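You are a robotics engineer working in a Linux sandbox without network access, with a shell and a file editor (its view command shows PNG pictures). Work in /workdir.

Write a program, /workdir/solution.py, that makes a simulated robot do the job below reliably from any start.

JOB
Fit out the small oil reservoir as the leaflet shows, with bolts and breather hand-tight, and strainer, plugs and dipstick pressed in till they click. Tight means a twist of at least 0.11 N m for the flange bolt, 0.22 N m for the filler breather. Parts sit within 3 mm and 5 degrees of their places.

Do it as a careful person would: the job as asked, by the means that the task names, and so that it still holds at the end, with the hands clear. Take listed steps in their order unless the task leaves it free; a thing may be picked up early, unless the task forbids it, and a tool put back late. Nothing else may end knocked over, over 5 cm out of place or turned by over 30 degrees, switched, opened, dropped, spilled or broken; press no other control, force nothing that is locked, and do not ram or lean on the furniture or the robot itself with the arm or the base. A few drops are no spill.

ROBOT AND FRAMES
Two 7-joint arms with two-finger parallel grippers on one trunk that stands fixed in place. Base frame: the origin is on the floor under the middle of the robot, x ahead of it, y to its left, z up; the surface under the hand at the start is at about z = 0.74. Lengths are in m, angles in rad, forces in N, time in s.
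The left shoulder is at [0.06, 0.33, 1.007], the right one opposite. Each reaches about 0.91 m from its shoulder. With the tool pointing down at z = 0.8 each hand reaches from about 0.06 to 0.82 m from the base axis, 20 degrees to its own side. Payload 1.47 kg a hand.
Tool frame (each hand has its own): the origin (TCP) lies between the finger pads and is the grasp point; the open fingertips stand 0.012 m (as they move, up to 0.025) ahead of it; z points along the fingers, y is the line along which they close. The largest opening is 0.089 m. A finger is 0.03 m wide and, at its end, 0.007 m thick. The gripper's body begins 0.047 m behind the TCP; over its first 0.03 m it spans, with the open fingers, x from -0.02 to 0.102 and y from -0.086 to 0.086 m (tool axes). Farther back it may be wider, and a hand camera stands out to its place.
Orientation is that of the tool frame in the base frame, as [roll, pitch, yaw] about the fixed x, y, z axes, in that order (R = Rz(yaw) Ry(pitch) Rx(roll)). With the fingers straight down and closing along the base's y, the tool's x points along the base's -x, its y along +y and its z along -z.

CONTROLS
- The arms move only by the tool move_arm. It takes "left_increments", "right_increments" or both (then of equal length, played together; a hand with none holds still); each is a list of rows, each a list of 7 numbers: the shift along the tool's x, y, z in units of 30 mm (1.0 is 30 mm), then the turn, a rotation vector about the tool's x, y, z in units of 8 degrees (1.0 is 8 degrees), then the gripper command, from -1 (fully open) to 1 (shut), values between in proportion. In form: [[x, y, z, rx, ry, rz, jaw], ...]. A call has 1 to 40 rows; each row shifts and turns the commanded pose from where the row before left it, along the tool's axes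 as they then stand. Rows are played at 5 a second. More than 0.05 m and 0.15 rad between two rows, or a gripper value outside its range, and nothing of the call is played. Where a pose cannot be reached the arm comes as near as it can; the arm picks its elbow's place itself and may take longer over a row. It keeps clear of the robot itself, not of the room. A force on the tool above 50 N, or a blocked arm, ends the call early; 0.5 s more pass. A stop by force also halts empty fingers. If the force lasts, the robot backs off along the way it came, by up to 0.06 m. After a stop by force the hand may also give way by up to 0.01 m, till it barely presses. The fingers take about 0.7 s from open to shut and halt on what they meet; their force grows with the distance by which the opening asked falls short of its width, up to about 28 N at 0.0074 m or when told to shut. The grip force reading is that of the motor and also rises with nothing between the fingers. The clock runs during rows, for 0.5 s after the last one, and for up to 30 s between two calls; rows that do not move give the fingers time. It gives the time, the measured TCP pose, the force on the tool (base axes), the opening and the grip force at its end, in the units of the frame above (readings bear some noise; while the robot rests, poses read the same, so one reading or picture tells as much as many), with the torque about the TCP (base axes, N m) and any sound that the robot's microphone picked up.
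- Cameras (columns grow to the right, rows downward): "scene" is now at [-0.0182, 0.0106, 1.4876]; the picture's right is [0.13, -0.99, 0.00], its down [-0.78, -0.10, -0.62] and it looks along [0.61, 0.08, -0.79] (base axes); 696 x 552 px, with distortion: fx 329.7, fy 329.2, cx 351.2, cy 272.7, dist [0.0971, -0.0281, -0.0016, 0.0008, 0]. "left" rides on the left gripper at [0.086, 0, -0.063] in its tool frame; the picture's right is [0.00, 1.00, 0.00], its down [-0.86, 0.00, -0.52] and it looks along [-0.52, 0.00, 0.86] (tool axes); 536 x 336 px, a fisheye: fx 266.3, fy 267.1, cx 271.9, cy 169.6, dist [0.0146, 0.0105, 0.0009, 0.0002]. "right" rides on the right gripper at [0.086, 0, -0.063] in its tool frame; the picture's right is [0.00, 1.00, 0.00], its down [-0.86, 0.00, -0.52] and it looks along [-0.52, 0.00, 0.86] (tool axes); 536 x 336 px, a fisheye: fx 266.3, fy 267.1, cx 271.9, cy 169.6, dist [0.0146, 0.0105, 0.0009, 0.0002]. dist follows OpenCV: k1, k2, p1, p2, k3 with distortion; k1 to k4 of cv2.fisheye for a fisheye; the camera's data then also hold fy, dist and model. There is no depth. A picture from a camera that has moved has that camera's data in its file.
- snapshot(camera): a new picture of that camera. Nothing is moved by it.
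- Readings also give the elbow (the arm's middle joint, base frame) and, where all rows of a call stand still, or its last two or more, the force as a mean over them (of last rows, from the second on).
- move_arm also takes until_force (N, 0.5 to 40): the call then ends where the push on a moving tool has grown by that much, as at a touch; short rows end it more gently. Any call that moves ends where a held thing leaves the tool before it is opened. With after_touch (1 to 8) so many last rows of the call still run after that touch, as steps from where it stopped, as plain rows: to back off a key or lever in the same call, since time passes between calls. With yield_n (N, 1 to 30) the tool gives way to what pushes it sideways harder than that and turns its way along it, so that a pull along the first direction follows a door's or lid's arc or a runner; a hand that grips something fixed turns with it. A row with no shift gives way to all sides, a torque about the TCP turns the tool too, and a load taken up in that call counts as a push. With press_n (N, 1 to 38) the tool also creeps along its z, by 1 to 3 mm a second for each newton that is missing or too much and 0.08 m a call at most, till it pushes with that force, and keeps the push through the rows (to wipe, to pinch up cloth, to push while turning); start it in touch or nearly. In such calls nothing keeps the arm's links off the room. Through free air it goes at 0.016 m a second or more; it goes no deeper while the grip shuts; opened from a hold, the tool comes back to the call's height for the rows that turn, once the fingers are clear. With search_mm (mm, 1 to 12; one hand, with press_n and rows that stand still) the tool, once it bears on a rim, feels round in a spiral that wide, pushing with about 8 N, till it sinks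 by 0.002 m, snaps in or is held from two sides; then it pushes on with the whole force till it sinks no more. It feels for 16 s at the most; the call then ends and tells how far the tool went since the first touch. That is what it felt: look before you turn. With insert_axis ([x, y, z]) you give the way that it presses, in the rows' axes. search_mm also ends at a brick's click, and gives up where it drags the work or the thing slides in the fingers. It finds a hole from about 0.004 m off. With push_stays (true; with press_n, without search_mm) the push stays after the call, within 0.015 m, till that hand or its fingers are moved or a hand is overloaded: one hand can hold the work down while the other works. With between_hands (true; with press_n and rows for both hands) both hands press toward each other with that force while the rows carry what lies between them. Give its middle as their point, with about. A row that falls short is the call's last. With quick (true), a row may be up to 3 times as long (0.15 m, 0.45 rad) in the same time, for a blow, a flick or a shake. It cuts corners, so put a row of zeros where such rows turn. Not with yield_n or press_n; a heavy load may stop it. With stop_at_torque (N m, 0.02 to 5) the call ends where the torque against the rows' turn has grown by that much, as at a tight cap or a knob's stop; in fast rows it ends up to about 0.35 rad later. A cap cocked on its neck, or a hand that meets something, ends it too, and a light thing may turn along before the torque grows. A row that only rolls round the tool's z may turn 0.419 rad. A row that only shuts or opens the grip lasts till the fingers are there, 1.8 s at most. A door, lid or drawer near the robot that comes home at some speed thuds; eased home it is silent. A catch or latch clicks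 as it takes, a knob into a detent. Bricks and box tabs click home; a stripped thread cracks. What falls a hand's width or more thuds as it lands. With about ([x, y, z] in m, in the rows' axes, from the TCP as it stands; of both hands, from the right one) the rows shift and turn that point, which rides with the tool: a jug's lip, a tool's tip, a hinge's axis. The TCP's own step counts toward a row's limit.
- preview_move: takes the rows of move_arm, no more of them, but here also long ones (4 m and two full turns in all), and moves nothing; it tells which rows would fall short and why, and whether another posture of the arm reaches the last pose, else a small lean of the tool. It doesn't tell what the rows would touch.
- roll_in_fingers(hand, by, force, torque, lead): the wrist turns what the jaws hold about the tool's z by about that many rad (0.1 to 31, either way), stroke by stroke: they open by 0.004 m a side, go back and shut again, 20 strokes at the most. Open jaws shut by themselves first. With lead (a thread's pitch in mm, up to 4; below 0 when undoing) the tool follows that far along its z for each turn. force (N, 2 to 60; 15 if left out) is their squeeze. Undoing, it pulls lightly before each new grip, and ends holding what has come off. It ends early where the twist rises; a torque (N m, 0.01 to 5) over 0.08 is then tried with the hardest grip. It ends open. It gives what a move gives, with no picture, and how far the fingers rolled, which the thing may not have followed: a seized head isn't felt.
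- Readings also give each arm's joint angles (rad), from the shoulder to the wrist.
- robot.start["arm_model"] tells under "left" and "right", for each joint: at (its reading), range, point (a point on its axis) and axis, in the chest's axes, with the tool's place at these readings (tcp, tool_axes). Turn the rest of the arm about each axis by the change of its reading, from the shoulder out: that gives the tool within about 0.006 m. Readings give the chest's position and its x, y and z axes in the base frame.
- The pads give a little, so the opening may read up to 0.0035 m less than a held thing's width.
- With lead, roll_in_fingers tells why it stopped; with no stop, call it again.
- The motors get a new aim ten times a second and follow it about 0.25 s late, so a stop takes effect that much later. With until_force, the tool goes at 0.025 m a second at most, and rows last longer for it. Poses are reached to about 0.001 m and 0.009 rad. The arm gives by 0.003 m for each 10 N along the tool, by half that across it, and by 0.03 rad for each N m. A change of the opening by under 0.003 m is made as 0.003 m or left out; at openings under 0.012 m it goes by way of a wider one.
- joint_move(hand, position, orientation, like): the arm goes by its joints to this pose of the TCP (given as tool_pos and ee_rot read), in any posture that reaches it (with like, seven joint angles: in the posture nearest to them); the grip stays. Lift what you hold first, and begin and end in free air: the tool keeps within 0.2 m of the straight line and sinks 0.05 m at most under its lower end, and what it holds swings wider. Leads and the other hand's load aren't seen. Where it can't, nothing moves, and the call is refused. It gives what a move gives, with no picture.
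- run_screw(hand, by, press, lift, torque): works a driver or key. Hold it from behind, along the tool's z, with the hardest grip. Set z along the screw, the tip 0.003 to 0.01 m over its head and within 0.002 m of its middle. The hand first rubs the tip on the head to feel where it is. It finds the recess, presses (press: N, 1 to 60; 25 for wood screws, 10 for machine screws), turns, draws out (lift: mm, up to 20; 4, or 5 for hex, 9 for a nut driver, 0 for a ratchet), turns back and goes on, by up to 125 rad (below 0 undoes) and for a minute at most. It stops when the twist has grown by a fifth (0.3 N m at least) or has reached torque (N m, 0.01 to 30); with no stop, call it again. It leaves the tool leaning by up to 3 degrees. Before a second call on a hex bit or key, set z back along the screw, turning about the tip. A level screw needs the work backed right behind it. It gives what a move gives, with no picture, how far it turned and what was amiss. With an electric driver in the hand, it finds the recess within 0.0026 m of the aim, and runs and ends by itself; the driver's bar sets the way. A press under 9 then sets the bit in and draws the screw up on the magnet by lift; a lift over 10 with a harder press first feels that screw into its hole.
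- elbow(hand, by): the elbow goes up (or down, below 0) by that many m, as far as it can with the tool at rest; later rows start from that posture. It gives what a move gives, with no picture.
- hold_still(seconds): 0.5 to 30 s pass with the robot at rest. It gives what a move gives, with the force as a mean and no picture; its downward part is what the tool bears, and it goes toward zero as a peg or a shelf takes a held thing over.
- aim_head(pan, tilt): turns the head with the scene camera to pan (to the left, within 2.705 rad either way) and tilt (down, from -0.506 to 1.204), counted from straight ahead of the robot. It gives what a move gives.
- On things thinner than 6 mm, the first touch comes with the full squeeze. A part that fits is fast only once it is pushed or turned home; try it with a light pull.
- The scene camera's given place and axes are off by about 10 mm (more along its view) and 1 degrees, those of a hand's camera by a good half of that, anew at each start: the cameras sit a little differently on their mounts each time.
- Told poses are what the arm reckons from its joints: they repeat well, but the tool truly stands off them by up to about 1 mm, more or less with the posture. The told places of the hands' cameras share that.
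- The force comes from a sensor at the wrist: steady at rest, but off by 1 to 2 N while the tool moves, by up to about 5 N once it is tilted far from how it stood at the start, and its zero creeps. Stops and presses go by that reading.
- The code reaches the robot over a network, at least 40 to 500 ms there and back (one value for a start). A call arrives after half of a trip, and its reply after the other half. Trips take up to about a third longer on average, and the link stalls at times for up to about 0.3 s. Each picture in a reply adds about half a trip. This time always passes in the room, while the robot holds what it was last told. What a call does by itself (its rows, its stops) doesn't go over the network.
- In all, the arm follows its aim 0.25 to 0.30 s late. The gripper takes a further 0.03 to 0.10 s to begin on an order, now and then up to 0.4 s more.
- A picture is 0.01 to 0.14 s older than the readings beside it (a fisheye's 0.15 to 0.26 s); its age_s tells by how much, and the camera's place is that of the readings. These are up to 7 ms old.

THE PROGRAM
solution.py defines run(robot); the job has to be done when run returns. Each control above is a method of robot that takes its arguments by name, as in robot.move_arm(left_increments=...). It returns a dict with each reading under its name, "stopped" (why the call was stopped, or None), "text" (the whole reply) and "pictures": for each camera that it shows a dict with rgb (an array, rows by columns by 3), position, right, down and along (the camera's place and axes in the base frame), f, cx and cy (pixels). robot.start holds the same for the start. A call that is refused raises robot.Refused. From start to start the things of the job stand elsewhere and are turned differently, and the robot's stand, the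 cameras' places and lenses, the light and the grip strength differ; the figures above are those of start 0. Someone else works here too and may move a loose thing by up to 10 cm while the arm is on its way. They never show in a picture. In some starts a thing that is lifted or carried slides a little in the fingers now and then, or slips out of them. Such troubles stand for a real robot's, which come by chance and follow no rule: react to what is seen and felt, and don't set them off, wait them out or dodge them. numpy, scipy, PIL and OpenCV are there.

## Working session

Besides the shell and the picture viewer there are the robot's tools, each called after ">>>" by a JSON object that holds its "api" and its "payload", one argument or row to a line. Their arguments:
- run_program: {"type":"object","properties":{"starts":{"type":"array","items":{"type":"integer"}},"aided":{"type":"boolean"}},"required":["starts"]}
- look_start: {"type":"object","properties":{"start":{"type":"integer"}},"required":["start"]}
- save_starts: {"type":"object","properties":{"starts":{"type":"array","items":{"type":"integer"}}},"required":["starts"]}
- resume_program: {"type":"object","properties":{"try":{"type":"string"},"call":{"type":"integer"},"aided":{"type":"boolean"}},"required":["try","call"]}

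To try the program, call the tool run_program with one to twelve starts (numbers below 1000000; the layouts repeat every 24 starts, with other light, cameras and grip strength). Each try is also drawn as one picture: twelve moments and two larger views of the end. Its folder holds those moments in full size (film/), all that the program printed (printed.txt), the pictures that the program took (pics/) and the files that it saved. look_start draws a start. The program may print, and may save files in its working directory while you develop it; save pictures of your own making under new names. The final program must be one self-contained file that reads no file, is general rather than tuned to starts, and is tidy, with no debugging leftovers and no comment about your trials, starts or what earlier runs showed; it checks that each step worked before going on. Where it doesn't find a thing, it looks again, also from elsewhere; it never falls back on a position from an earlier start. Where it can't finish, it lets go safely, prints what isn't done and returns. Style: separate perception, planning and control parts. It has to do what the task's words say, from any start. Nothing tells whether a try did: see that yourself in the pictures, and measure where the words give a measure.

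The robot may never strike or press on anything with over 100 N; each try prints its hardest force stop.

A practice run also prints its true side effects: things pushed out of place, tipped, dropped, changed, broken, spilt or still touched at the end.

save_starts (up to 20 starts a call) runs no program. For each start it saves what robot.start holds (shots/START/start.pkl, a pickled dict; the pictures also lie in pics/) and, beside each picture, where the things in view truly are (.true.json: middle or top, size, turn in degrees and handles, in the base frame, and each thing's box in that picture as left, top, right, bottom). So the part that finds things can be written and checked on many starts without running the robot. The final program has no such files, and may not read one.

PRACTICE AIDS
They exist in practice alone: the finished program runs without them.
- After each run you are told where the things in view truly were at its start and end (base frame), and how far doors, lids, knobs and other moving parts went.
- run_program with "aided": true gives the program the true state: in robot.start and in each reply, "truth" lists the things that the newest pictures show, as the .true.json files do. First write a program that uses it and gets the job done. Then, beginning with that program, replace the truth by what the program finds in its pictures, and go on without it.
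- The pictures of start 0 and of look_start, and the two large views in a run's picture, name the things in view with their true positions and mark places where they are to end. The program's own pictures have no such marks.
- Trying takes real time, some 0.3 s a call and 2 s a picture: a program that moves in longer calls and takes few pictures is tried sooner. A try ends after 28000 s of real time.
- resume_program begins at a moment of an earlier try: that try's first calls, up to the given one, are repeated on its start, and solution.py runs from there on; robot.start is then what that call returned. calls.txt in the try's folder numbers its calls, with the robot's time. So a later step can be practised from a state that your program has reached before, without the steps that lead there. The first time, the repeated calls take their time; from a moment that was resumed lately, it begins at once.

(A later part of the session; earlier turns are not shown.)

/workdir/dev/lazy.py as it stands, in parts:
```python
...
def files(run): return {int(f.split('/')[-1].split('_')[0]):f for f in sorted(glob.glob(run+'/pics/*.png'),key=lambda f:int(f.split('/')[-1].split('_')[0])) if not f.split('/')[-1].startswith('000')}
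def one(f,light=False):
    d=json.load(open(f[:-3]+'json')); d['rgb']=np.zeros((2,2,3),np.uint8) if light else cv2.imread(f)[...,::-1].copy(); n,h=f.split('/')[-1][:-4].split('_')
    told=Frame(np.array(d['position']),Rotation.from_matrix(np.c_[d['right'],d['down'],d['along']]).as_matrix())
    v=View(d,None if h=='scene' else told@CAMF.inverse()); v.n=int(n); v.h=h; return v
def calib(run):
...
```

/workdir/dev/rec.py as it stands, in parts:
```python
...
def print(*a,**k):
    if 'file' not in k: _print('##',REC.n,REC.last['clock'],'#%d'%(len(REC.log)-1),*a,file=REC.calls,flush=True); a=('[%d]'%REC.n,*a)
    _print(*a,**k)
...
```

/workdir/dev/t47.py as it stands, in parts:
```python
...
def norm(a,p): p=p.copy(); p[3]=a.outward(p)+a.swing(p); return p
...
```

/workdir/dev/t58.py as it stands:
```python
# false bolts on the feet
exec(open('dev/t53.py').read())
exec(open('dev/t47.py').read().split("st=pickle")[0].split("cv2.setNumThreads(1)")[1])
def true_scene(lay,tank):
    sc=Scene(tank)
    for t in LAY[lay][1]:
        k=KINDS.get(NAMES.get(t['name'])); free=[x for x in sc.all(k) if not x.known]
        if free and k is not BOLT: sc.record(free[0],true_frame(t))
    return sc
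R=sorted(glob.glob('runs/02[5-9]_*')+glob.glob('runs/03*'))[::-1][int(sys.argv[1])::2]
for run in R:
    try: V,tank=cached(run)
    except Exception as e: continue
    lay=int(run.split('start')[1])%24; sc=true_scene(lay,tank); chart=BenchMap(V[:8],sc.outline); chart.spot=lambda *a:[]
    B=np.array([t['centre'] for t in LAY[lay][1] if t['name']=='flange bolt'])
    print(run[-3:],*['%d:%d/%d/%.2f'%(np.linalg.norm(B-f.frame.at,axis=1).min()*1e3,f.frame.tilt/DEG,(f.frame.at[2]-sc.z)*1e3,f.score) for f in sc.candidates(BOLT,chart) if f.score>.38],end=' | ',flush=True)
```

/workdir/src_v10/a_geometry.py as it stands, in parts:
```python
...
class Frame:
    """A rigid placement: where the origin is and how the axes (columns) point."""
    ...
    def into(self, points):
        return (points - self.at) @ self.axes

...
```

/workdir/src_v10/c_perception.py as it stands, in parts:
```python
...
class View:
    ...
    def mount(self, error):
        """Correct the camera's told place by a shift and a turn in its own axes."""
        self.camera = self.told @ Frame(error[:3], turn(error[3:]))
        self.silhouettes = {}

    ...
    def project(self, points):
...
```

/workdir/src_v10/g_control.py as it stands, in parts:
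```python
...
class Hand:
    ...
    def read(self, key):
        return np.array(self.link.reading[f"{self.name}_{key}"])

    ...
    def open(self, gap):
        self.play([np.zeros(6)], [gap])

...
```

```bash
cd /workdir; cmp solution.py tmp/final_v10.py && echo same; cat dev/lazy.py; cat dev/t60.py; ls runs/054_start352/pics | grep png | sed 's/_left.png/l/;s/_right.png/r/' | tr '\n' ' '
```

```text
same
# lazy access to the pictures of unaided runs
exec(open('/workdir/dev/t58.py').read().split("R=sorted")[0])
import resource; resource.setrlimit(resource.RLIMIT_AS,(3<<30,3<<30))
def files(run): return {int(f.split('/')[-1].split('_')[0]):f for f in sorted(glob.glob(run+'/pics/*.png'),key=lambda f:int(f.split('/')[-1].split('_')[0])) if not f.split('/')[-1].startswith('000')}
def one(f,light=False):
    d=json.load(open(f[:-3]+'json')); d['rgb']=np.zeros((2,2,3),np.uint8) if light else cv2.imread(f)[...,::-1].copy(); n,h=f.split('/')[-1][:-4].split('_')
    told=Frame(np.array(d['position']),Rotation.from_matrix(np.c_[d['right'],d['down'],d['along']]).as_matrix())
    v=View(d,None if h=='scene' else told@CAMF.inverse()); v.n=int(n); v.h=h; return v
def calib(run):
    c='/workdir/tmp/cal_%s.pkl'%run.split('/')[-1]
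    if not os.path.exists(c):
        V=[one(f) for f in list(files(run).values())[:22]]; rough=find_tank(V[0],.74)[0]; out={}
        for h in('left','right'):
            W=[v for v in V if v.h==h]; tank=rough; good=[]
            for k,v in enumerate(W):
                v.tank,s=tank_in_view(v,tank,.01 if good else .04)
                if s>.55:
                    good.append(v); m,tank=calibrate(good,rough,1*MM)
                    for w in W[k+1:]: w.mount(m)
                if len(good)==4: break
            for w in W: w.mount(m)
            out[h]=(m,bench_tint(good,tank),tank.at,tank.axes)
        pickle.dump(out,open(c,'wb'))
    return pickle.load(open(c,'rb'))
def get(run,*ns):
    F=files(run); C=calib(run); V=[one(F[n]) for n in ns]
    for v in V: v.mount(C[v.h][0]); v.bench_tint=C[v.h][1]
    return V,Frame(*C[V[-1].h][2:])
# list the snapshots of an unaided run with the tool's pose
exec(open('dev/t52.py').read().split("if __name__")[0])
run=sys.argv[1]; a,b=int(sys.argv[2]),int(sys.argv[3])
calls=[l.split() for l in open(run+'/calls.txt')]; snaps=[c for c in calls if c[3]=='snapshot']
fs=sorted((f for f in glob.glob(run+'/pics/*.json') if not f.split('/')[-1].startswith('000') and 'true' not in f),key=lambda f:int(f.split('/')[-1].split('_')[0]))
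print(len(snaps),len(fs))
for c,f in zip(snaps,fs):
    if not a<=int(c[0])<=b: continue
    d=json.load(open(f)); told=Frame(np.array(d['position']),np.array([d['right'],d['down'],d['along']]).T); p=pose_of(told@CAMF.inverse())
    print(c[0],c[1],f.split('/')[-1][:-5],np.round(p[:3],3).tolist(),np.round(p[3:]/DEG).astype(int).tolist())
000l 000r 000_scene.png 005_scene.png 009l 012l 015l 017l 033r 036r 039r 042r 060l 063l 067l 070l 079r 082r 086r 089r 098l 1000l 1003l 1011r 1014r 1017r 101l 1020r 1024r 1026r 1028r 1034l 1037l 1040l 1043l 1050r 1053r 1056r 1060r 1068l 1071l 1080l 1082l 1084l 1088l 1090l 1092l 1095l 1098l 1101l 1104l 110l 1111r 1115r 1118r 1121r 1125r 1127r 1129r 1135l 1138l 1141l 1144l 1151r 1154r 1157r 1160r 1164r 1166r 1168r 1173r 1176r 1179r 1182r 1189l 1192l 1195l 1198l 1202l 1204l 1213l 1215l 1217l 1221l 1223l 1226l 1234r 1237r 1246l 1248l 1250l 1254l 1256l 1258l 1265l 1268l 1271l 1274l 127l 1281r 1284r 1287r 1290r 1295r 1297r 1299r 129l 1305l 1308l 1311l 1314l 1321r 1324r 1327r 1330r 1334r 1336r 1338r 1342r 1346r 1349r 134l 1352r 1360l 1363l 1366l 1369l 1373l 1375l 1377l 1383r 1385r 1392l 143l 157l 160l 163l 175l 183l 187l 190l 194l 205l 215l 219l 222l 230r 240r 249r 254r 301r 303r 307r 319r 329r 333r 390l 392l 396l 412l 414l 417l 421l 423l 425l 433l 436l 439l 442l 449r 452r 455r 458r 463r 465r 467r 473l 477l 480l 484l 491r 494r 497r 500r 505r 507r 509r 513r 516r 520r 523r 531l 534l 538l 541l 548r 550r 554r 564r 571r 574r 614r 617r 626l 628l 630l 635l 637l 639l 646l 649l 652l 655l 662r 665r 668r 672r 676r 678r 680r 686l 689l 692l 696l 704r 707r 710r 714r 718r 720r 722r 726r 729r 733r 736r 744l 747l 750l 753l 757l 759l 761l 769l 772l 774l 778l 780l 782l 789r 792r 802l 804l 806l 810l 812l 814l 821l 824l 827l 830l 838r 841r 844r 847r 851r 853r 855r 861l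 864l 867l 871l 879r 882r 885r 889r 893r 895r 897r 901r 904r 907r 910r 917l 920l 923l 927l 931l 933l 935l 943l 945l 947l 951l 953l 955l 963r 966r 975l 977l 979l 983l 985l 987l 994l 997l 
```

```bash
cd /workdir && cmp solution.py tmp/final_v10.py && echo same && wc -l solution.py && ls runs | tail -30 && cat dev/lazy.py && cat dev/pv.py
```

```text
same
2548 solution.py
048_start327
048_start329
049_start336
049_start337
049_start338
049_start339
049_start340
049_start341
049_start342
049_start343
049_start344
049_start345
049_start346
049_start347
050_start340
051_start340
052_start340
053_start340
054_start348
054_start349
054_start350
054_start351
054_start352
054_start353
054_start354
054_start355
054_start356
054_start357
054_start358
054_start359
# lazy access to the pictures of unaided runs
exec(open('/workdir/dev/t58.py').read().split("R=sorted")[0])
import resource; resource.setrlimit(resource.RLIMIT_AS,(3<<30,3<<30))
def files(run): return {int(f.split('/')[-1].split('_')[0]):f for f in sorted(glob.glob(run+'/pics/*.png'),key=lambda f:int(f.split('/')[-1].split('_')[0])) if not f.split('/')[-1].startswith('000')}
def one(f,light=False):
    d=json.load(open(f[:-3]+'json')); d['rgb']=np.zeros((2,2,3),np.uint8) if light else cv2.imread(f)[...,::-1].copy(); n,h=f.split('/')[-1][:-4].split('_')
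    told=Frame(np.array(d['position']),Rotation.from_matrix(np.c_[d['right'],d['down'],d['along']]).as_matrix())
    v=View(d,None if h=='scene' else told@CAMF.inverse()); v.n=int(n); v.h=h; return v
def calib(run):
    c='/workdir/tmp/cal_%s.pkl'%run.split('/')[-1]
    if not os.path.exists(c):
        V=[one(f) for f in list(files(run).values())[:22]]; rough=find_tank(V[0],.74)[0]; out={}
        for h in('left','right'):
            W=[v for v in V if v.h==h]; tank=rough; good=[]
            for k,v in enumerate(W):
                v.tank,s=tank_in_view(v,tank,.01 if good else .04)
                if s>.55:
                    good.append(v); m,tank=calibrate(good,rough,1*MM)
                    for w in W[k+1:]: w.mount(m)
                if len(good)==4: break
            for w in W: w.mount(m)
            out[h]=(m,bench_tint(good,tank),tank.at,tank.axes)
        pickle.dump(out,open(c,'wb'))
    return pickle.load(open(c,'rb'))
def get(run,*ns):
    F=files(run); C=calib(run); V=[one(F[n]) for n in ns]
    for v in V: v.mount(C[v.h][0]); v.bench_tint=C[v.h][1]
    return V,Frame(*C[V[-1].h][2:])
# pv.py RUN n n n ... : montage of a run's pictures
import cv2,numpy as np,sys,glob
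r=glob.glob(f'/workdir/runs/{sys.argv[1]}*')[-1]+'/pics/'; ims=[]
for n in sys.argv[2:]:
    im=cv2.imread(glob.glob(r+'%03d_*.png'%int(n))[0]); cv2.putText(im,n,(5,20),0,.7,(0,255,255),2); ims.append(im)
k=3 if len(ims)>4 else 2
while len(ims)%k: ims.append(ims[0]*0)
m=np.vstack([np.hstack(ims[i:i+k]) for i in range(0,len(ims),k)])
cv2.imwrite('/workdir/tmp/a.png',m if k==3 else cv2.resize(m,None,fx=1.5,fy=1.5,interpolation=cv2.INTER_CUBIC))
```

```bash
cd /workdir && cat runs/054_start352/printed.txt | tail -60; cat src/d_finding.py
```

```text
Trying again: the bolt has slipped out of the fingers.
Trying again: the bolt is not where it was.
Trying again: no bolt is in sight.
Trying again: the bolt is not where it was.
Trying again: no bolt is in sight.
Trying again: the bolt is not where it was.
Trying again: the bolt is not where it was.
Trying again: the bolt is not where it was.
Trying again: the bolt is not where it was.
Trying again: the fingers did not shut on the bolt as they should.
Giving up: too many tries have failed.
Not fitted: bolt, screen, breather, blue plug, red plug, dipstick.


def bench_tint(views, tank):
    """The colour of the bench round the reservoir, as this camera shows it."""
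    points = tank.out(grid(span(-0.22, 0.22, 0.01), span(-0.45, 0.45, 0.01), [-BENCH_BELOW_FLANGE]))
    colours = []
    for view in views:
        pixels, shown = view.shows(points, [(TANK, tank)])
        colours.append(view.sample(view.rgb, pixels[None])[0, shown])
    colours = np.vstack(colours)
    red, green, blue = np.log(colours[colours.max(1) <= max(CLIPPED, np.percentile(colours.max(1), 5))] + 8.0).T
    return np.median([red - blue, red + blue - 2 * green], 1)


def resting(kind, tilts, step):
    """The frames in which the thing can rest with these tilts, its anchor over the origin."""
    def angles(period):
        return span(0, period, step)[:-1] if period else [0]

    frames = []
    for tilt in tilts:
        for azimuth, spin in grid(angles(2 * np.pi if np.sin(tilt) > 0.01 else 0), angles(kind.period)):
            axes = about_z(azimuth) @ turn([0, tilt, 0]) @ about_z(spin)
            height = -(kind.shape.corners @ axes[2]).min() + (0 if tilt else kind.lift)
            frames.append(Frame(np.r_[-(axes @ kind.anchor)[:2], height], axes))
    return frames


class BenchMap:
    """Views laid together on level planes, to find things on the bench by their colours."""
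    CELL, COARSE = 2 * MM, 4

    def __init__(self, views, outline):
        self.views, self.low = views, outline.min(0)[:2]
        self.size = self.COARSE * np.ceil(np.ptp(outline, axis=0)[:2] / self.CELL / self.COARSE).astype(int)
        self.coarse = [low + self.CELL * (np.arange(0, size, self.COARSE) + (self.COARSE - 1) / 2)
                       for low, size in zip(self.low, self.size)]
        rim = sample_lines(outline, np.roll(outline, -1, 0), 0.01)[0]
        self.beyond = [cv2.fillPoly(np.ones(view.size[::-1], np.uint8), [np.int32(view.project(rim).clip(-4000, 4000))], 0)
                       for view in views]

    def place(self, cells):
        return self.low + self.CELL * np.asarray(cells)

    def fuse(self, images, z, screens):
        """The weighted mean of one image for each view on this plane, and where it is known."""
        points = grid(*self.coarse, [z]).reshape(*(self.size // self.COARSE), 3)
        total = weight = 0
        for view, image, beyond in zip(self.views, images, self.beyond):
            covered = np.max([beyond, *(view.silhouette(*screen) for screen in [*view.fingers, *screens])], 0)
            pixels, rays = view.project(points), view.camera.at - points
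            trust = view.in_picture(pixels) * (0.3 * rays[..., 2].clip(0) / (rays ** 2).sum(2)) ** 3
            u, v, trust = cv2.split(cv2.resize(np.dstack([pixels, trust]).astype(np.float32), self.size[::-1]))
            trust = trust * (cv2.remap(cv2.dilate(covered, np.ones((4, 4))), u, v, cv2.INTER_NEAREST, borderValue=1) == 0)
            total, weight = total + trust * cv2.remap(image, u, v, cv2.INTER_LINEAR), weight + trust
        return total / (weight + 1e-9), (weight > 0.06).astype(np.float32)

    def stencil(self, kind, frame):
        """The thing's painted part from above, and a band round it."""
        reach = int(np.linalg.norm(frame.out(kind.paint)[:, :2], axis=1).max() / self.CELL) + 8
        inside = np.zeros((2 * reach + 1,) * 2, np.float32)
        for solid in kind.shape.solids[kind.painted]:
            cells = np.round(frame.out(solid.corners)[:, 1::-1] / self.CELL + reach).astype(np.int32)
            cv2.fillConvexPoly(inside, cv2.convexHull(cells), 1)
        apart = ndimage.distance_transform_edt(inside == 0)
        return inside, np.float32((apart > 1.5) & (apart < 6))

    def spot(self, kind, z, screens, count):
        """The likeliest frames of the thing on a top at this height."""
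        images = [view.likeness(kind.tint) for view in self.views]
        frames, scores, planes = resting(kind, kind.tilts, np.clip(9 * MM / kind.radius, 5 * DEG, 60 * DEG)), [], {}
        for frame in frames:
            height = round((frame.out(kind.anchor)[2] + frame.out(kind.paint)[:, 2].max()) / 2 / 0.004) * 0.004
            if height not in planes:
                like, known = self.fuse(images, z + height, screens)
                planes[height] = like * known, known
            inside, band = self.stencil(kind, frame)
            means = [cv2.filter2D(planes[height][0], -1, part, borderType=cv2.BORDER_CONSTANT)
                     / np.maximum(cv2.filter2D(planes[height][1], -1, part, borderType=cv2.BORDER_CONSTANT), least * part.sum())
                     for part, least in ((inside, 0.75), (band, 0.3))]
            scores.append(means[0] - means[1])
        which = np.argmax(scores, 0)
        return [frames[which[cell]].moved(np.r_[self.place(cell), z])
                for cell in self.peaks(np.max(scores, 0), 0.2, 1.5 * min(kind.radius, 0.06), count)]

    def spot_lumps(self, radius, z, known, count):
        """The places at this height where edges that no known thing accounts for run every way, as round a small part."""
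        masks, densities = [np.ones(view.size[::-1], np.uint8) for view in self.views], []
        for view, mask in zip(self.views, masks):
            for pixel in np.vstack([trace(view, *solid).pixels for solid in known]):
                cv2.circle(mask, np.round(pixel).astype(int).tolist(), 3, 0, -1)
        for direction in range(0, View.BINS, 2):
            edges, seen = self.fuse([view.edges[direction] * mask for view, mask in zip(self.views, masks)], z, [])
            densities.append(cv2.GaussianBlur(edges * seen, (0, 0), 0.7 * radius / self.CELL))
        return [np.r_[self.place(cell), z] for cell in self.peaks(np.min(densities, 0), 0, 1.2 * radius, count)]

    def peaks(self, scores, least, apart, count):
        cells = []
        while len(cells) < count and scores.max() > least:
            cells.append(np.unravel_index(scores.argmax(), scores.shape))
            cv2.circle(scores, (int(cells[-1][1]), int(cells[-1][0])), int(apart / self.CELL), 0, -1)
        return cells


@dataclass
class Sighting:
    """A thing's place, with how well its colour and its edges bear that out (0 to 1)."""
    frame: Frame
    colour: float
    edges: float

    @property
    def score(self):
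        return (self.colour + 2 * self.edges) / 3

    @property
    def gone(self):
        return self.edges < 0.2 and self.colour < 0.6


def sighting(kind, views, frame, screens):
    colours = []
    for view in views:
        pixels, shown = view.shows(frame.out(kind.swatches), screens)
        colours += [*view.sample(view.likeness(kind.tint), pixels[None])[0, shown]]
    return Sighting(frame, sum(colours) / max(len(colours), 10), share_seen(views, kind.shape, frame, screens))


def best_views(kind, views, frame, screens, count):
    """The views that show the thing largest."""
    sizes = np.array([view.shows(frame.out(kind.swatches), screens)[1].mean() / np.linalg.norm(view.camera.at - frame.at)
                      for view in views])
    return [views[i] for i in np.argsort(-sizes)[:count] if sizes[i] > 0.3 * sizes.max()]


def refine(kind, views, frame, screens):
    """Fit a resting thing closely. One that stands on an end is kept plumb."""
    lean = 0.06 if np.sin(frame.tilt) > 0.01 else 0
    return fit(views, kind.shape, frame, np.diag([2 * MM, 2 * MM, 1 * MM, lean, lean, 0.06]), screens)


def merit(views, shape, frame, screens):
    return search(views, shape, [frame], np.zeros((1, 3)), screens)[0]


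def rough_fits(kind, views, frames, reach, lifts, screens):
    """The thing's best placements from these starting frames, shifted sideways by up to `reach` and up by `lifts`:
    the very best, and the best of each other way in which its axis may point."""
    pixel = min(view.pixel_at(frames[0].at) for view in views)
    shifts = grid(*[span(-reach, reach, max(1.6 * pixel, reach / 10))] * 2, lifts)
    tries = sorted((search(views, kind.shape, [frame], shifts, screens) for frame in frames), key=lambda found: -found[0])
    rivals = []
    for _, frame in tries:
        if all(frame.axis @ rival.axis < np.cos(35 * DEG) for rival in rivals):
            rivals.append(frame)
    return {*rivals[:6], *(frame for _, frame in tries[:3])}


def best_fit(kind, views, frames, screens):
    return max((refine(kind, views, frame, screens) for frame in frames),
               key=lambda frame: merit(views, kind.shape, frame, screens))


def upright_fit(kind, views, rough, z, reach, lifts, screens):
    """The best placement of a thing that only stands upright, within `reach` of its rough one or of a quarter turn of it."""
    yaws = np.add.outer(span(-reach, reach, max(2 * MM, reach / 10)) / kind.radius, np.arange(0, kind.period - 0.1, np.pi / 2))
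    middle = np.r_[rough.out(kind.anchor)[:2], z + kind.lift + kind.half_height + kind.anchor[2]]
    frames = [Frame(middle, about_z(rough.yaw + yaw)) @ Frame(-kind.anchor) for yaw in yaws.ravel()]
    return best_fit(kind, views, rough_fits(kind, views, frames or [rough], reach, lifts, screens), screens)


def recognise(kind, views, rough, z, screens, lifts=(0,), tilts=None):
    """Find out how a thing rests on a top at height z, or `lifts` over it, near its rough place."""
    if len(kind.tilts) > 1:
        spot = np.r_[rough.out(kind.anchor)[:2], z]
        frames = [frame.moved(spot) for frame in resting(kind, tilts or kind.tilts, 20 * DEG)]
        coarse = [view.shrunk(np.clip(ROUGH_RADIUS * view.pixel_at(spot) / kind.shape.radius, 0.33, 1)) for view in views]
        frames = rough_fits(kind, coarse, frames, max(8 * MM, 0.45 * kind.shape.radius), lifts, screens)
        frames = [refine(kind, coarse, frame, screens) for frame in frames]
        return sighting(kind, views, best_fit(kind, views, frames, screens), screens)
    wide = [kind.radius / 4, kind.radius / 8] if kind.radius > 0.1 else [max(kind.radius / 5, 8 * MM)]
    for reach in (*wide, 8 * MM):
        rough = upright_fit(kind, views, rough, z, reach, lifts, screens)
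    return sighting(kind, views, rough, screens)


def recognise_leaflet(views, spots, z, screens):
    """Fit the leaflet from these rough places, at first in views so coarse that they do not show its print."""
    for reach, scale in ((52 * MM, 0.27), (26 * MM, 0.54), (8 * MM, 1)):
        coarse = [view.shrunk(scale) for view in views]
        spots = [upright_fit(LEAFLET, coarse, spot, z, reach, [0], screens) for spot in spots]
    return sighting(LEAFLET, views, best_fit(LEAFLET, views, spots, screens), screens)


def fit_in_hand(kind, view, held, screens):
    """Where the held thing is in the tool's axes, allowing for a slide and a spin, and the share of its edges seen."""
    across, still, wide = view.tool.axes[:, 1], np.zeros(3), kind.radius > 0.05
    along = np.cross(across, UP)
    shifts = grid(span(-2 * MM, 10 * MM, 0.5 * MM), span(-3 * MM, 3 * MM, 1 * MM) if wide else [0]) @ np.array([-UP, along])
    frames = [view.tool @ held @ Frame(still, about_z(spin)) for spin in (span(-20, 20, 1) * DEG if wide else [0])]
    frame = search([view], kind.shape, frames, shifts, screens)[1]
    freedoms = np.array([[*along * 0.7 * MM, *still], [*across * 0.5 * MM, *still], [*UP * 3 * MM, *still],
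                         [*still, *across * 0.01], [*still, *frame.axis * 0.06]])
    frame = fit([view], kind.shape, frame, freedoms, screens)
    return view.tool.inverse() @ frame, share_seen([view], kind.shape, frame, screens)


def fit_offered(kind, views, frame, screens):
    """Where a part that one hand offers to the other is, as both cameras show it, and the share of its edges seen."""
    shifts = grid(*[span(-3 * MM, 3 * MM, 0.75 * MM)] * 2, span(-8 * MM, 3 * MM, 0.75 * MM))
    frame = search(views, kind.shape, [frame], shifts, screens)[1]
    frame = fit(views, kind.shape, frame, np.diag([1 * MM] * 3 + [0.03] * 3), screens)
    return frame, share_seen(views, kind.shape, frame, screens)


@dataclass(eq=False)
class Thing:
    kind: Kind
    frame: Frame = None     # where it was last known to be
    known: bool = False     # whether it is still taken to be there
    seat: Seat = None       # on which it has been put
    done: bool = False      # whether it has been made fast there and checked
    turned: float = 0       # how far it has been screwed in
    setbacks: int = 0       # how often a trip with it has failed
    failed: tuple = ()      # the headings with which the fingers did not get hold of it
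    doubts: int = 0         # how often a passing look has missed it


class Scene:
    """What is known of the bench and of the things on it."""
    SEEN = 0.40     # the score from which a sighting counts
    # The order of looking: large things first. Kinds that look alike vie for the same spots.
    TIERS = [(LEAFLET,), (GASKET,), (COVER,), (HOLDER,), (STAND,), (DIPSTICK,), (STRAINER, BREATHER),
             (SCREEN, BLUE_PLUG, RED_PLUG), (BOLT,)]

    def __init__(self, tank):
        self.tank = tank
        self.things = [Thing(kind) for tier in self.TIERS for kind in tier
                       for _ in range(len(BOLT_HOLES) if kind is BOLT else 1)]
        self.rest = []          # the shape and frame of the gasket's rest
        self.mistakes = []      # kinds and places at which a close look found nothing

    @property
    def z(self):
        return self.tank.at[2] - BENCH_BELOW_FLANGE

    @property
    def outline(self):
        return self.tank.out(BENCH_TOP)

    @property
    def feet(self):
        """The heads of the bolts that hold the reservoir down."""
        return self.tank.out(np.array([(*at, -128) for at in FEET_AT]) * MM)

    def all(self, kind):
        return [thing for thing in self.things if thing.kind is kind]

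    def solids(self, *leaving_out):
        """The shape and frame of everything whose place is known."""
        return [(TANK, self.tank), *self.rest,
                *((thing.kind.shape, thing.frame) for thing in self.things if thing.known and thing not in leaving_out)]

    def lost(self, *kinds):
        return [thing for thing in self.things if not thing.known and (not kinds or thing.kind in kinds)]

    def find(self, views):
        """Look for the lost things in these views."""
        chart = BenchMap(views, self.outline)
        for tier in self.TIERS:
            seen = [(kind, found) for kind in tier if self.lost(kind) for found in self.candidates(kind, chart)]
            for kind, found in sorted(seen, key=lambda pair: -self.credit(*pair)):
                taken = any(other.known and np.linalg.norm(other.frame.at - found.frame.at) < 1.5 * kind.radius
                            for other in self.things if other.kind in tier)
                if self.lost(kind) and not taken and self.credit(kind, found) > self.SEEN:
                    self.record(self.lost(kind)[0], found.frame)

    def find_on_top(self, views, things):
        """Look for these lost parts on the reservoir's top, where only their edges set them off."""
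        top = self.tank.out(TANK_TOP)
        chart, z = BenchMap(views, top), top[0, 2]
        for thing in things:
            kind, screens, seen = thing.kind, self.solids(), []
            for spot in chart.spot_lumps(kind.radius, z + 8 * MM + kind.radius, [(Shape(TANK.solids), self.tank), *screens], 6):
                on_flange = self.is_over(FLANGE.top, spot, kind.radius)
                found = recognise(kind, views, Frame(spot), z, screens, (0, 5.5 * MM, 11 * MM) if on_flange else (0,))
                if found.edges > kind.crisp and found.colour > 0.5 and self.overlap(kind, found.frame, screens) < 0.15:
                    seen.append(found)
            best = max(seen, key=lambda found: self.credit(kind, found), default=None)
            if best and self.credit(kind, best) > self.SEEN:
                self.record(thing, best.frame)

    @staticmethod
    def overlap(kind, frame, solids):
        """The share of a thing's surface that would lie inside these solids."""
        points = frame.out(kind.shape.surface) + UP * 2 * MM
        return np.any([shape.contains(place.into(points)) for shape, place in solids], 0).mean()

    def is_over(self, face, point, margin):
        """Whether the point lies over this face of the reservoir, or within a margin of it."""
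        return (np.abs(self.tank.into(point)) < face.max(0) + margin)[:2].all()

    def candidates(self, kind, chart):
        screens, feet = self.solids(), self.feet + UP * 16 * MM
        spots = chart.spot(kind, self.z, screens, len(self.lost(kind)) + 2)
        if kind is LEAFLET and spots:
            return [recognise_leaflet(chart.views, spots, self.z, screens)]
        if kind is DIPSTICK:
            spots += [stand.frame for stand in self.all(STAND) if stand.known]
        if kind is BOLT:        # its colour does not set it off from the reservoir's feet
            spots += map(Frame, feet)
        seen = []
        for spot in spots:
            by_foot = np.linalg.norm(feet - spot.at, axis=1).min() < 0.03
            if views := best_views(kind, chart.views, spot, screens, 3):
                seen.append(recognise(kind, views, spot, self.z, screens, (0, 12 * MM) if by_foot else (0,)))
        return [found for found in seen if self.plausible(kind, found.frame)]

    def plausible(self, kind, frame):
        """Whether a thing can rest like this: outside the reservoir's walls and feet, and on its end if on a foot."""
        corners = frame.out(kind.shape.corners)
        perched = corners[:, 2].min() > self.z + 8 * MM and np.sin(frame.tilt) > 0.1
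        return not perched and not self.is_foot(frame) and TANK.contains(self.tank.into(corners)).mean() < 0.15

    def is_foot(self, frame):
        """Whether what was seen here is one of the bolts that hold the reservoir down."""
        return np.linalg.norm(self.feet - frame.at, axis=1).min() < 13 * MM

    def credit(self, kind, found):
        """A sighting's score, less something for each time that a close look there found nothing."""
        return found.score - 0.1 * sum(kind is other and np.linalg.norm(at - found.frame.at) < 0.01
                                       for other, at in self.mistakes)

    def record(self, thing, frame):
        if thing.frame and np.linalg.norm(frame.at - thing.frame.at) > 0.015:
            thing.failed = ()
        thing.frame, thing.known = frame, True
        if thing.kind is GASKET and not self.rest:
            self.rest = [(REST.shape, Frame(np.r_[frame.at[:2], self.z + REST.half_height], frame.axes))]

    def distrust(self, thing):
        thing.known = False
        self.mistakes.append((thing.kind, thing.frame.at))

    def measure(self, thing, views):
        """Find the thing exactly in close views of it. Tells whether it is there."""
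        kind, screens = thing.kind, self.solids(thing)
        below = thing.frame.out(kind.shape.corners)[:, 2].min()
        on_tank = below > self.z + 0.04
        top = below - 6 * MM if on_tank else self.z
        lifts = span(-kind.lift, 0 if kind.lift else 12 * MM if on_tank else 24 * MM, 3 * MM)
        found = recognise(kind, views, thing.frame, top, screens, lifts)
        if kind.low_grips and (found.score < 0.52 or found.frame.tilt > 10 * DEG):
            propped = recognise(kind, views, thing.frame, top, screens, lifts[:3], tuple(span(20, 160, 20) * DEG))
            found = max(found, propped, key=lambda one: one.score - 0.02 * (one is propped))
        note('measured', kind.name, found.colour, found.edges)
        thing.frame = found.frame
        if found.score < self.SEEN or self.is_foot(found.frame) or on_tank and found.edges < kind.crisp:
            self.distrust(thing)
        return thing.known

    def sight_seat(self, views, tank, seat, hiding=()):
        """The reservoir's frame, corrected by what these views show round the seat."""
        cover = self.all(COVER)[0]
        if seat.on_cover:
            shape, local, screens = COVER.shape, Frame(cover.seat.home), self.solids(cover)
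        else:
            shape, local, screens = TANK, Frame(np.zeros(3)), self.solids()[1:]
        frame = fit(views, shape, tank @ local, np.diag([1.5 * MM, 1.5 * MM, 0, 0, 0, 0.008]), [*screens, *hiding])
        return frame @ local.inverse()

    def find_on_seat(self, thing, seat, views, tank):
        """Tells whether these views show the part sitting on this seat, and if so, takes note of how."""
        kind, screens = thing.kind, self.solids(thing)
        spins = span(0, kind.period, 10 * DEG)[:-1] if kind.period and not seat.keyed else [0]
        frames = [tank @ Frame(seat.home, about_z(spin)) for spin in spins]
        shifts = grid(*[span(-1 * MM, 1 * MM, 1 * MM)] * 2, span(-1 * MM, seat.bears + 2 * MM, 1 * MM))
        frame = search(views, kind.shape, frames, shifts, screens)[1]
        frame = fit(views, kind.shape, frame, np.diag([0.5 * MM, 0.5 * MM, 1 * MM, 0, 0, 0.03]), screens)
        found, off = sighting(kind, views, frame, screens), tank.into(frame.at) - seat.home
        note('on seat', kind.name, found.colour, found.edges, off * 1e3, truth=(kind, frame))
        if found.edges < kind.crisp or found.colour < 0.3 or np.hypot(*off[:2]) > 3 * MM or off[2] > seat.bears + 3 * MM:
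            return False
        self.record(thing, Frame(tank.out(seat.home), frame.axes))
        return True

    def notice_changes(self, views, *leaving_out):
        """Forget the places of loose things that these views show to be gone. Tells whether there were any."""
        gone = []
        for thing in self.things:
            if not thing.known or thing.seat or thing in leaving_out or thing.kind is LEAFLET or thing.doubts > 1:
                continue
            screens, points = self.solids(thing), thing.frame.out(thing.kind.swatches)
            showing = [view for view in views if view.shows(points, screens)[1].mean() > 0.6
                       and np.linalg.norm(view.camera.at - thing.frame.at) < 0.3]
            if showing:
                frame = refine(thing.kind, showing, thing.frame, screens)
                if sighting(thing.kind, showing, frame, screens).gone:
                    gone.append(thing)
        for thing in gone:
            thing.known, thing.doubts = False, thing.doubts + 1
        return bool(gone)
```

```bash
cd /workdir && cat > dev/t90.py <<'EOF'
exec(open('/workdir/dev/lazy.py').read())
run='/workdir/runs/054_start352'
F=files(run); P=np.array([0.509,-0.047,0.751])
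C=calib(run); tank=Frame(*C['right'][2:]); print(tank.at,tank.yaw,tank.into(P))
out=[]
for n,f in F.items():
    if n<380 or 'scene' in f: continue
    v=one(f,True); v.mount(C[v.h][0])
    px=v.project(P[None])[0]; d=np.linalg.norm(v.camera.at-P)
    if 5<px[0]<531 and 5<px[1]<331: out.append((n,v.h,px.round(0),round(d,3)))
print(len(out))
for o in out[:70]: print(o)
print(sorted(out,key=lambda o:o[3])[:20])
EOF
OMP_NUM_THREADS=1 timeout 500 python3 dev/t90.py
```

```text
[0.6197 0.0397 0.8756] -0.0007314980510633439 [-0.1107 -0.0868 -0.1246]
209
(390, 'left', array([145., 125.]), np.float64(0.179))
(392, 'left', array([259., 258.]), np.float64(0.229))
(396, 'left', array([149., 112.]), np.float64(0.172))
(412, 'left', array([357., 194.]), np.float64(0.426))
(414, 'left', array([229.,  55.]), np.float64(0.352))
(417, 'left', array([205., 189.]), np.float64(0.439))
(421, 'left', array([244., 213.]), np.float64(0.337))
(423, 'left', array([335., 160.]), np.float64(0.313))
(425, 'left', array([250., 122.]), np.float64(0.289))
(433, 'left', array([414.,  32.]), np.float64(0.355))
(439, 'left', array([497., 283.]), np.float64(0.622))
(442, 'left', array([436., 281.]), np.float64(0.491))
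(449, 'right', array([333., 125.]), np.float64(0.309))
(452, 'right', array([ 65., 137.]), np.float64(0.414))
(455, 'right', array([110., 295.]), np.float64(0.505))
(458, 'right', array([ 88., 247.]), np.float64(0.387))
(463, 'right', array([216., 230.]), np.float64(0.433))
(465, 'right', array([354.,  94.]), np.float64(0.369))
(467, 'right', array([191.,  78.]), np.float64(0.363))
(473, 'left', array([364.,  73.]), np.float64(0.286))
(477, 'left', array([520., 199.]), np.float64(0.556))
(480, 'left', array([216., 324.]), np.float64(0.65))
(484, 'left', array([ 53., 153.]), np.float64(0.426))
(491, 'right', array([239., 110.]), np.float64(0.282))
(494, 'right', array([ 49., 204.]), np.float64(0.501))
(497, 'right', array([529., 164.]), np.float64(0.524))
(500, 'right', array([506.,  68.]), np.float64(0.406))
(505, 'right', array([352.,  93.]), np.float64(0.369))
(507, 'right', array([176., 107.]), np.float64(0.38))
(509, 'right', array([273., 244.]), np.float64(0.438))
(513, 'right', array([379., 275.]), np.float64(0.418))
(531, 'left', array([279., 138.]), np.float64(0.306))
(550, 'right', array([ 48., 276.]), np.float64(0.283))
(564, 'right', array([264., 258.]), np.float64(0.358))
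(571, 'right', array([423.,  47.]), np.float64(0.302))
(574, 'right', array([132.,  30.]), np.float64(0.296))
(614, 'right', array([260., 162.]), np.float64(0.162))
(617, 'right', array([263., 179.]), np.float64(0.167))
(626, 'left', array([356., 193.]), np.float64(0.427))
(628, 'left', array([229.,  53.]), np.float64(0.35))
(630, 'left', array([205., 188.]), np.float64(0.438))
(635, 'left', array([276., 171.]), np.float64(0.315))
(637, 'left', array([275., 171.]), np.float64(0.315))
(639, 'left', array([276., 171.]), np.float64(0.315))
(646, 'left', array([364.,  18.]), np.float64(0.331))
(652, 'left', array([497., 265.]), np.float64(0.579))
(655, 'left', array([479., 160.]), np.float64(0.426))
(662, 'right', array([310.,  87.]), np.float64(0.301))
(665, 'right', array([ 47., 154.]), np.float64(0.45))
(668, 'right', array([ 96., 294.]), np.float64(0.523))
(672, 'right', array([177., 303.]), np.float64(0.446))
(676, 'right', array([274., 244.]), np.float64(0.438))
(678, 'right', array([192.,  77.]), np.float64(0.363))
(680, 'right', array([353.,  93.]), np.float64(0.369))
(686, 'left', array([326.,  37.]), np.float64(0.273))
(704, 'right', array([228., 177.]), np.float64(0.318))
(707, 'right', array([216., 313.]), np.float64(0.565))
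(714, 'right', array([527., 105.]), np.float64(0.398))
(718, 'right', array([355.,  92.]), np.float64(0.367))
(720, 'right', array([175., 107.]), np.float64(0.379))
(722, 'right', array([274., 242.]), np.float64(0.439))
(726, 'right', array([398., 270.]), np.float64(0.426))
(744, 'left', array([258., 105.]), np.float64(0.303))
(747, 'left', array([157., 316.]), np.float64(0.416))
(757, 'left', array([358., 194.]), np.float64(0.425))
(759, 'left', array([230.,  54.]), np.float64(0.353))
(761, 'left', array([206., 189.]), np.float64(0.439))
(769, 'left', array([356., 194.]), np.float64(0.426))
(772, 'left', array([227.,  53.]), np.float64(0.352))
(774, 'left', array([205., 187.]), np.float64(0.437))
[(792, 'right', array([252., 177.]), np.float64(0.161)), (963, 'right', array([257.,  99.]), np.float64(0.161)), (614, 'right', array([260., 162.]), np.float64(0.162)), (1234, 'right', array([261., 107.]), np.float64(0.163)), (617, 'right', array([263., 179.]), np.float64(0.167)), (396, 'left', array([149., 112.]), np.float64(0.172)), (390, 'left', array([145., 125.]), np.float64(0.179)), (392, 'left', array([259., 258.]), np.float64(0.229)), (966, 'right', array([264., 105.]), np.float64(0.269)), (686, 'left', array([326.,  37.]), np.float64(0.273)), (1237, 'right', array([265., 108.]), np.float64(0.275)), (789, 'right', array([267., 178.]), np.float64(0.277)), (491, 'right', array([239., 110.]), np.float64(0.282)), (550, 'right', array([ 48., 276.]), np.float64(0.283)), (1189, 'left', array([237., 103.]), np.float64(0.283)), (473, 'left', array([364.,  73.]), np.float64(0.286)), (425, 'left', array([250., 122.]), np.float64(0.289)), (1385, 'right', array([147.,  21.]), np.float64(0.295)), (574, 'right', array([132.,  30.]), np.float64(0.296)), (838, 'right', array([261.,  85.]),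 np.float64(0.299))]
```

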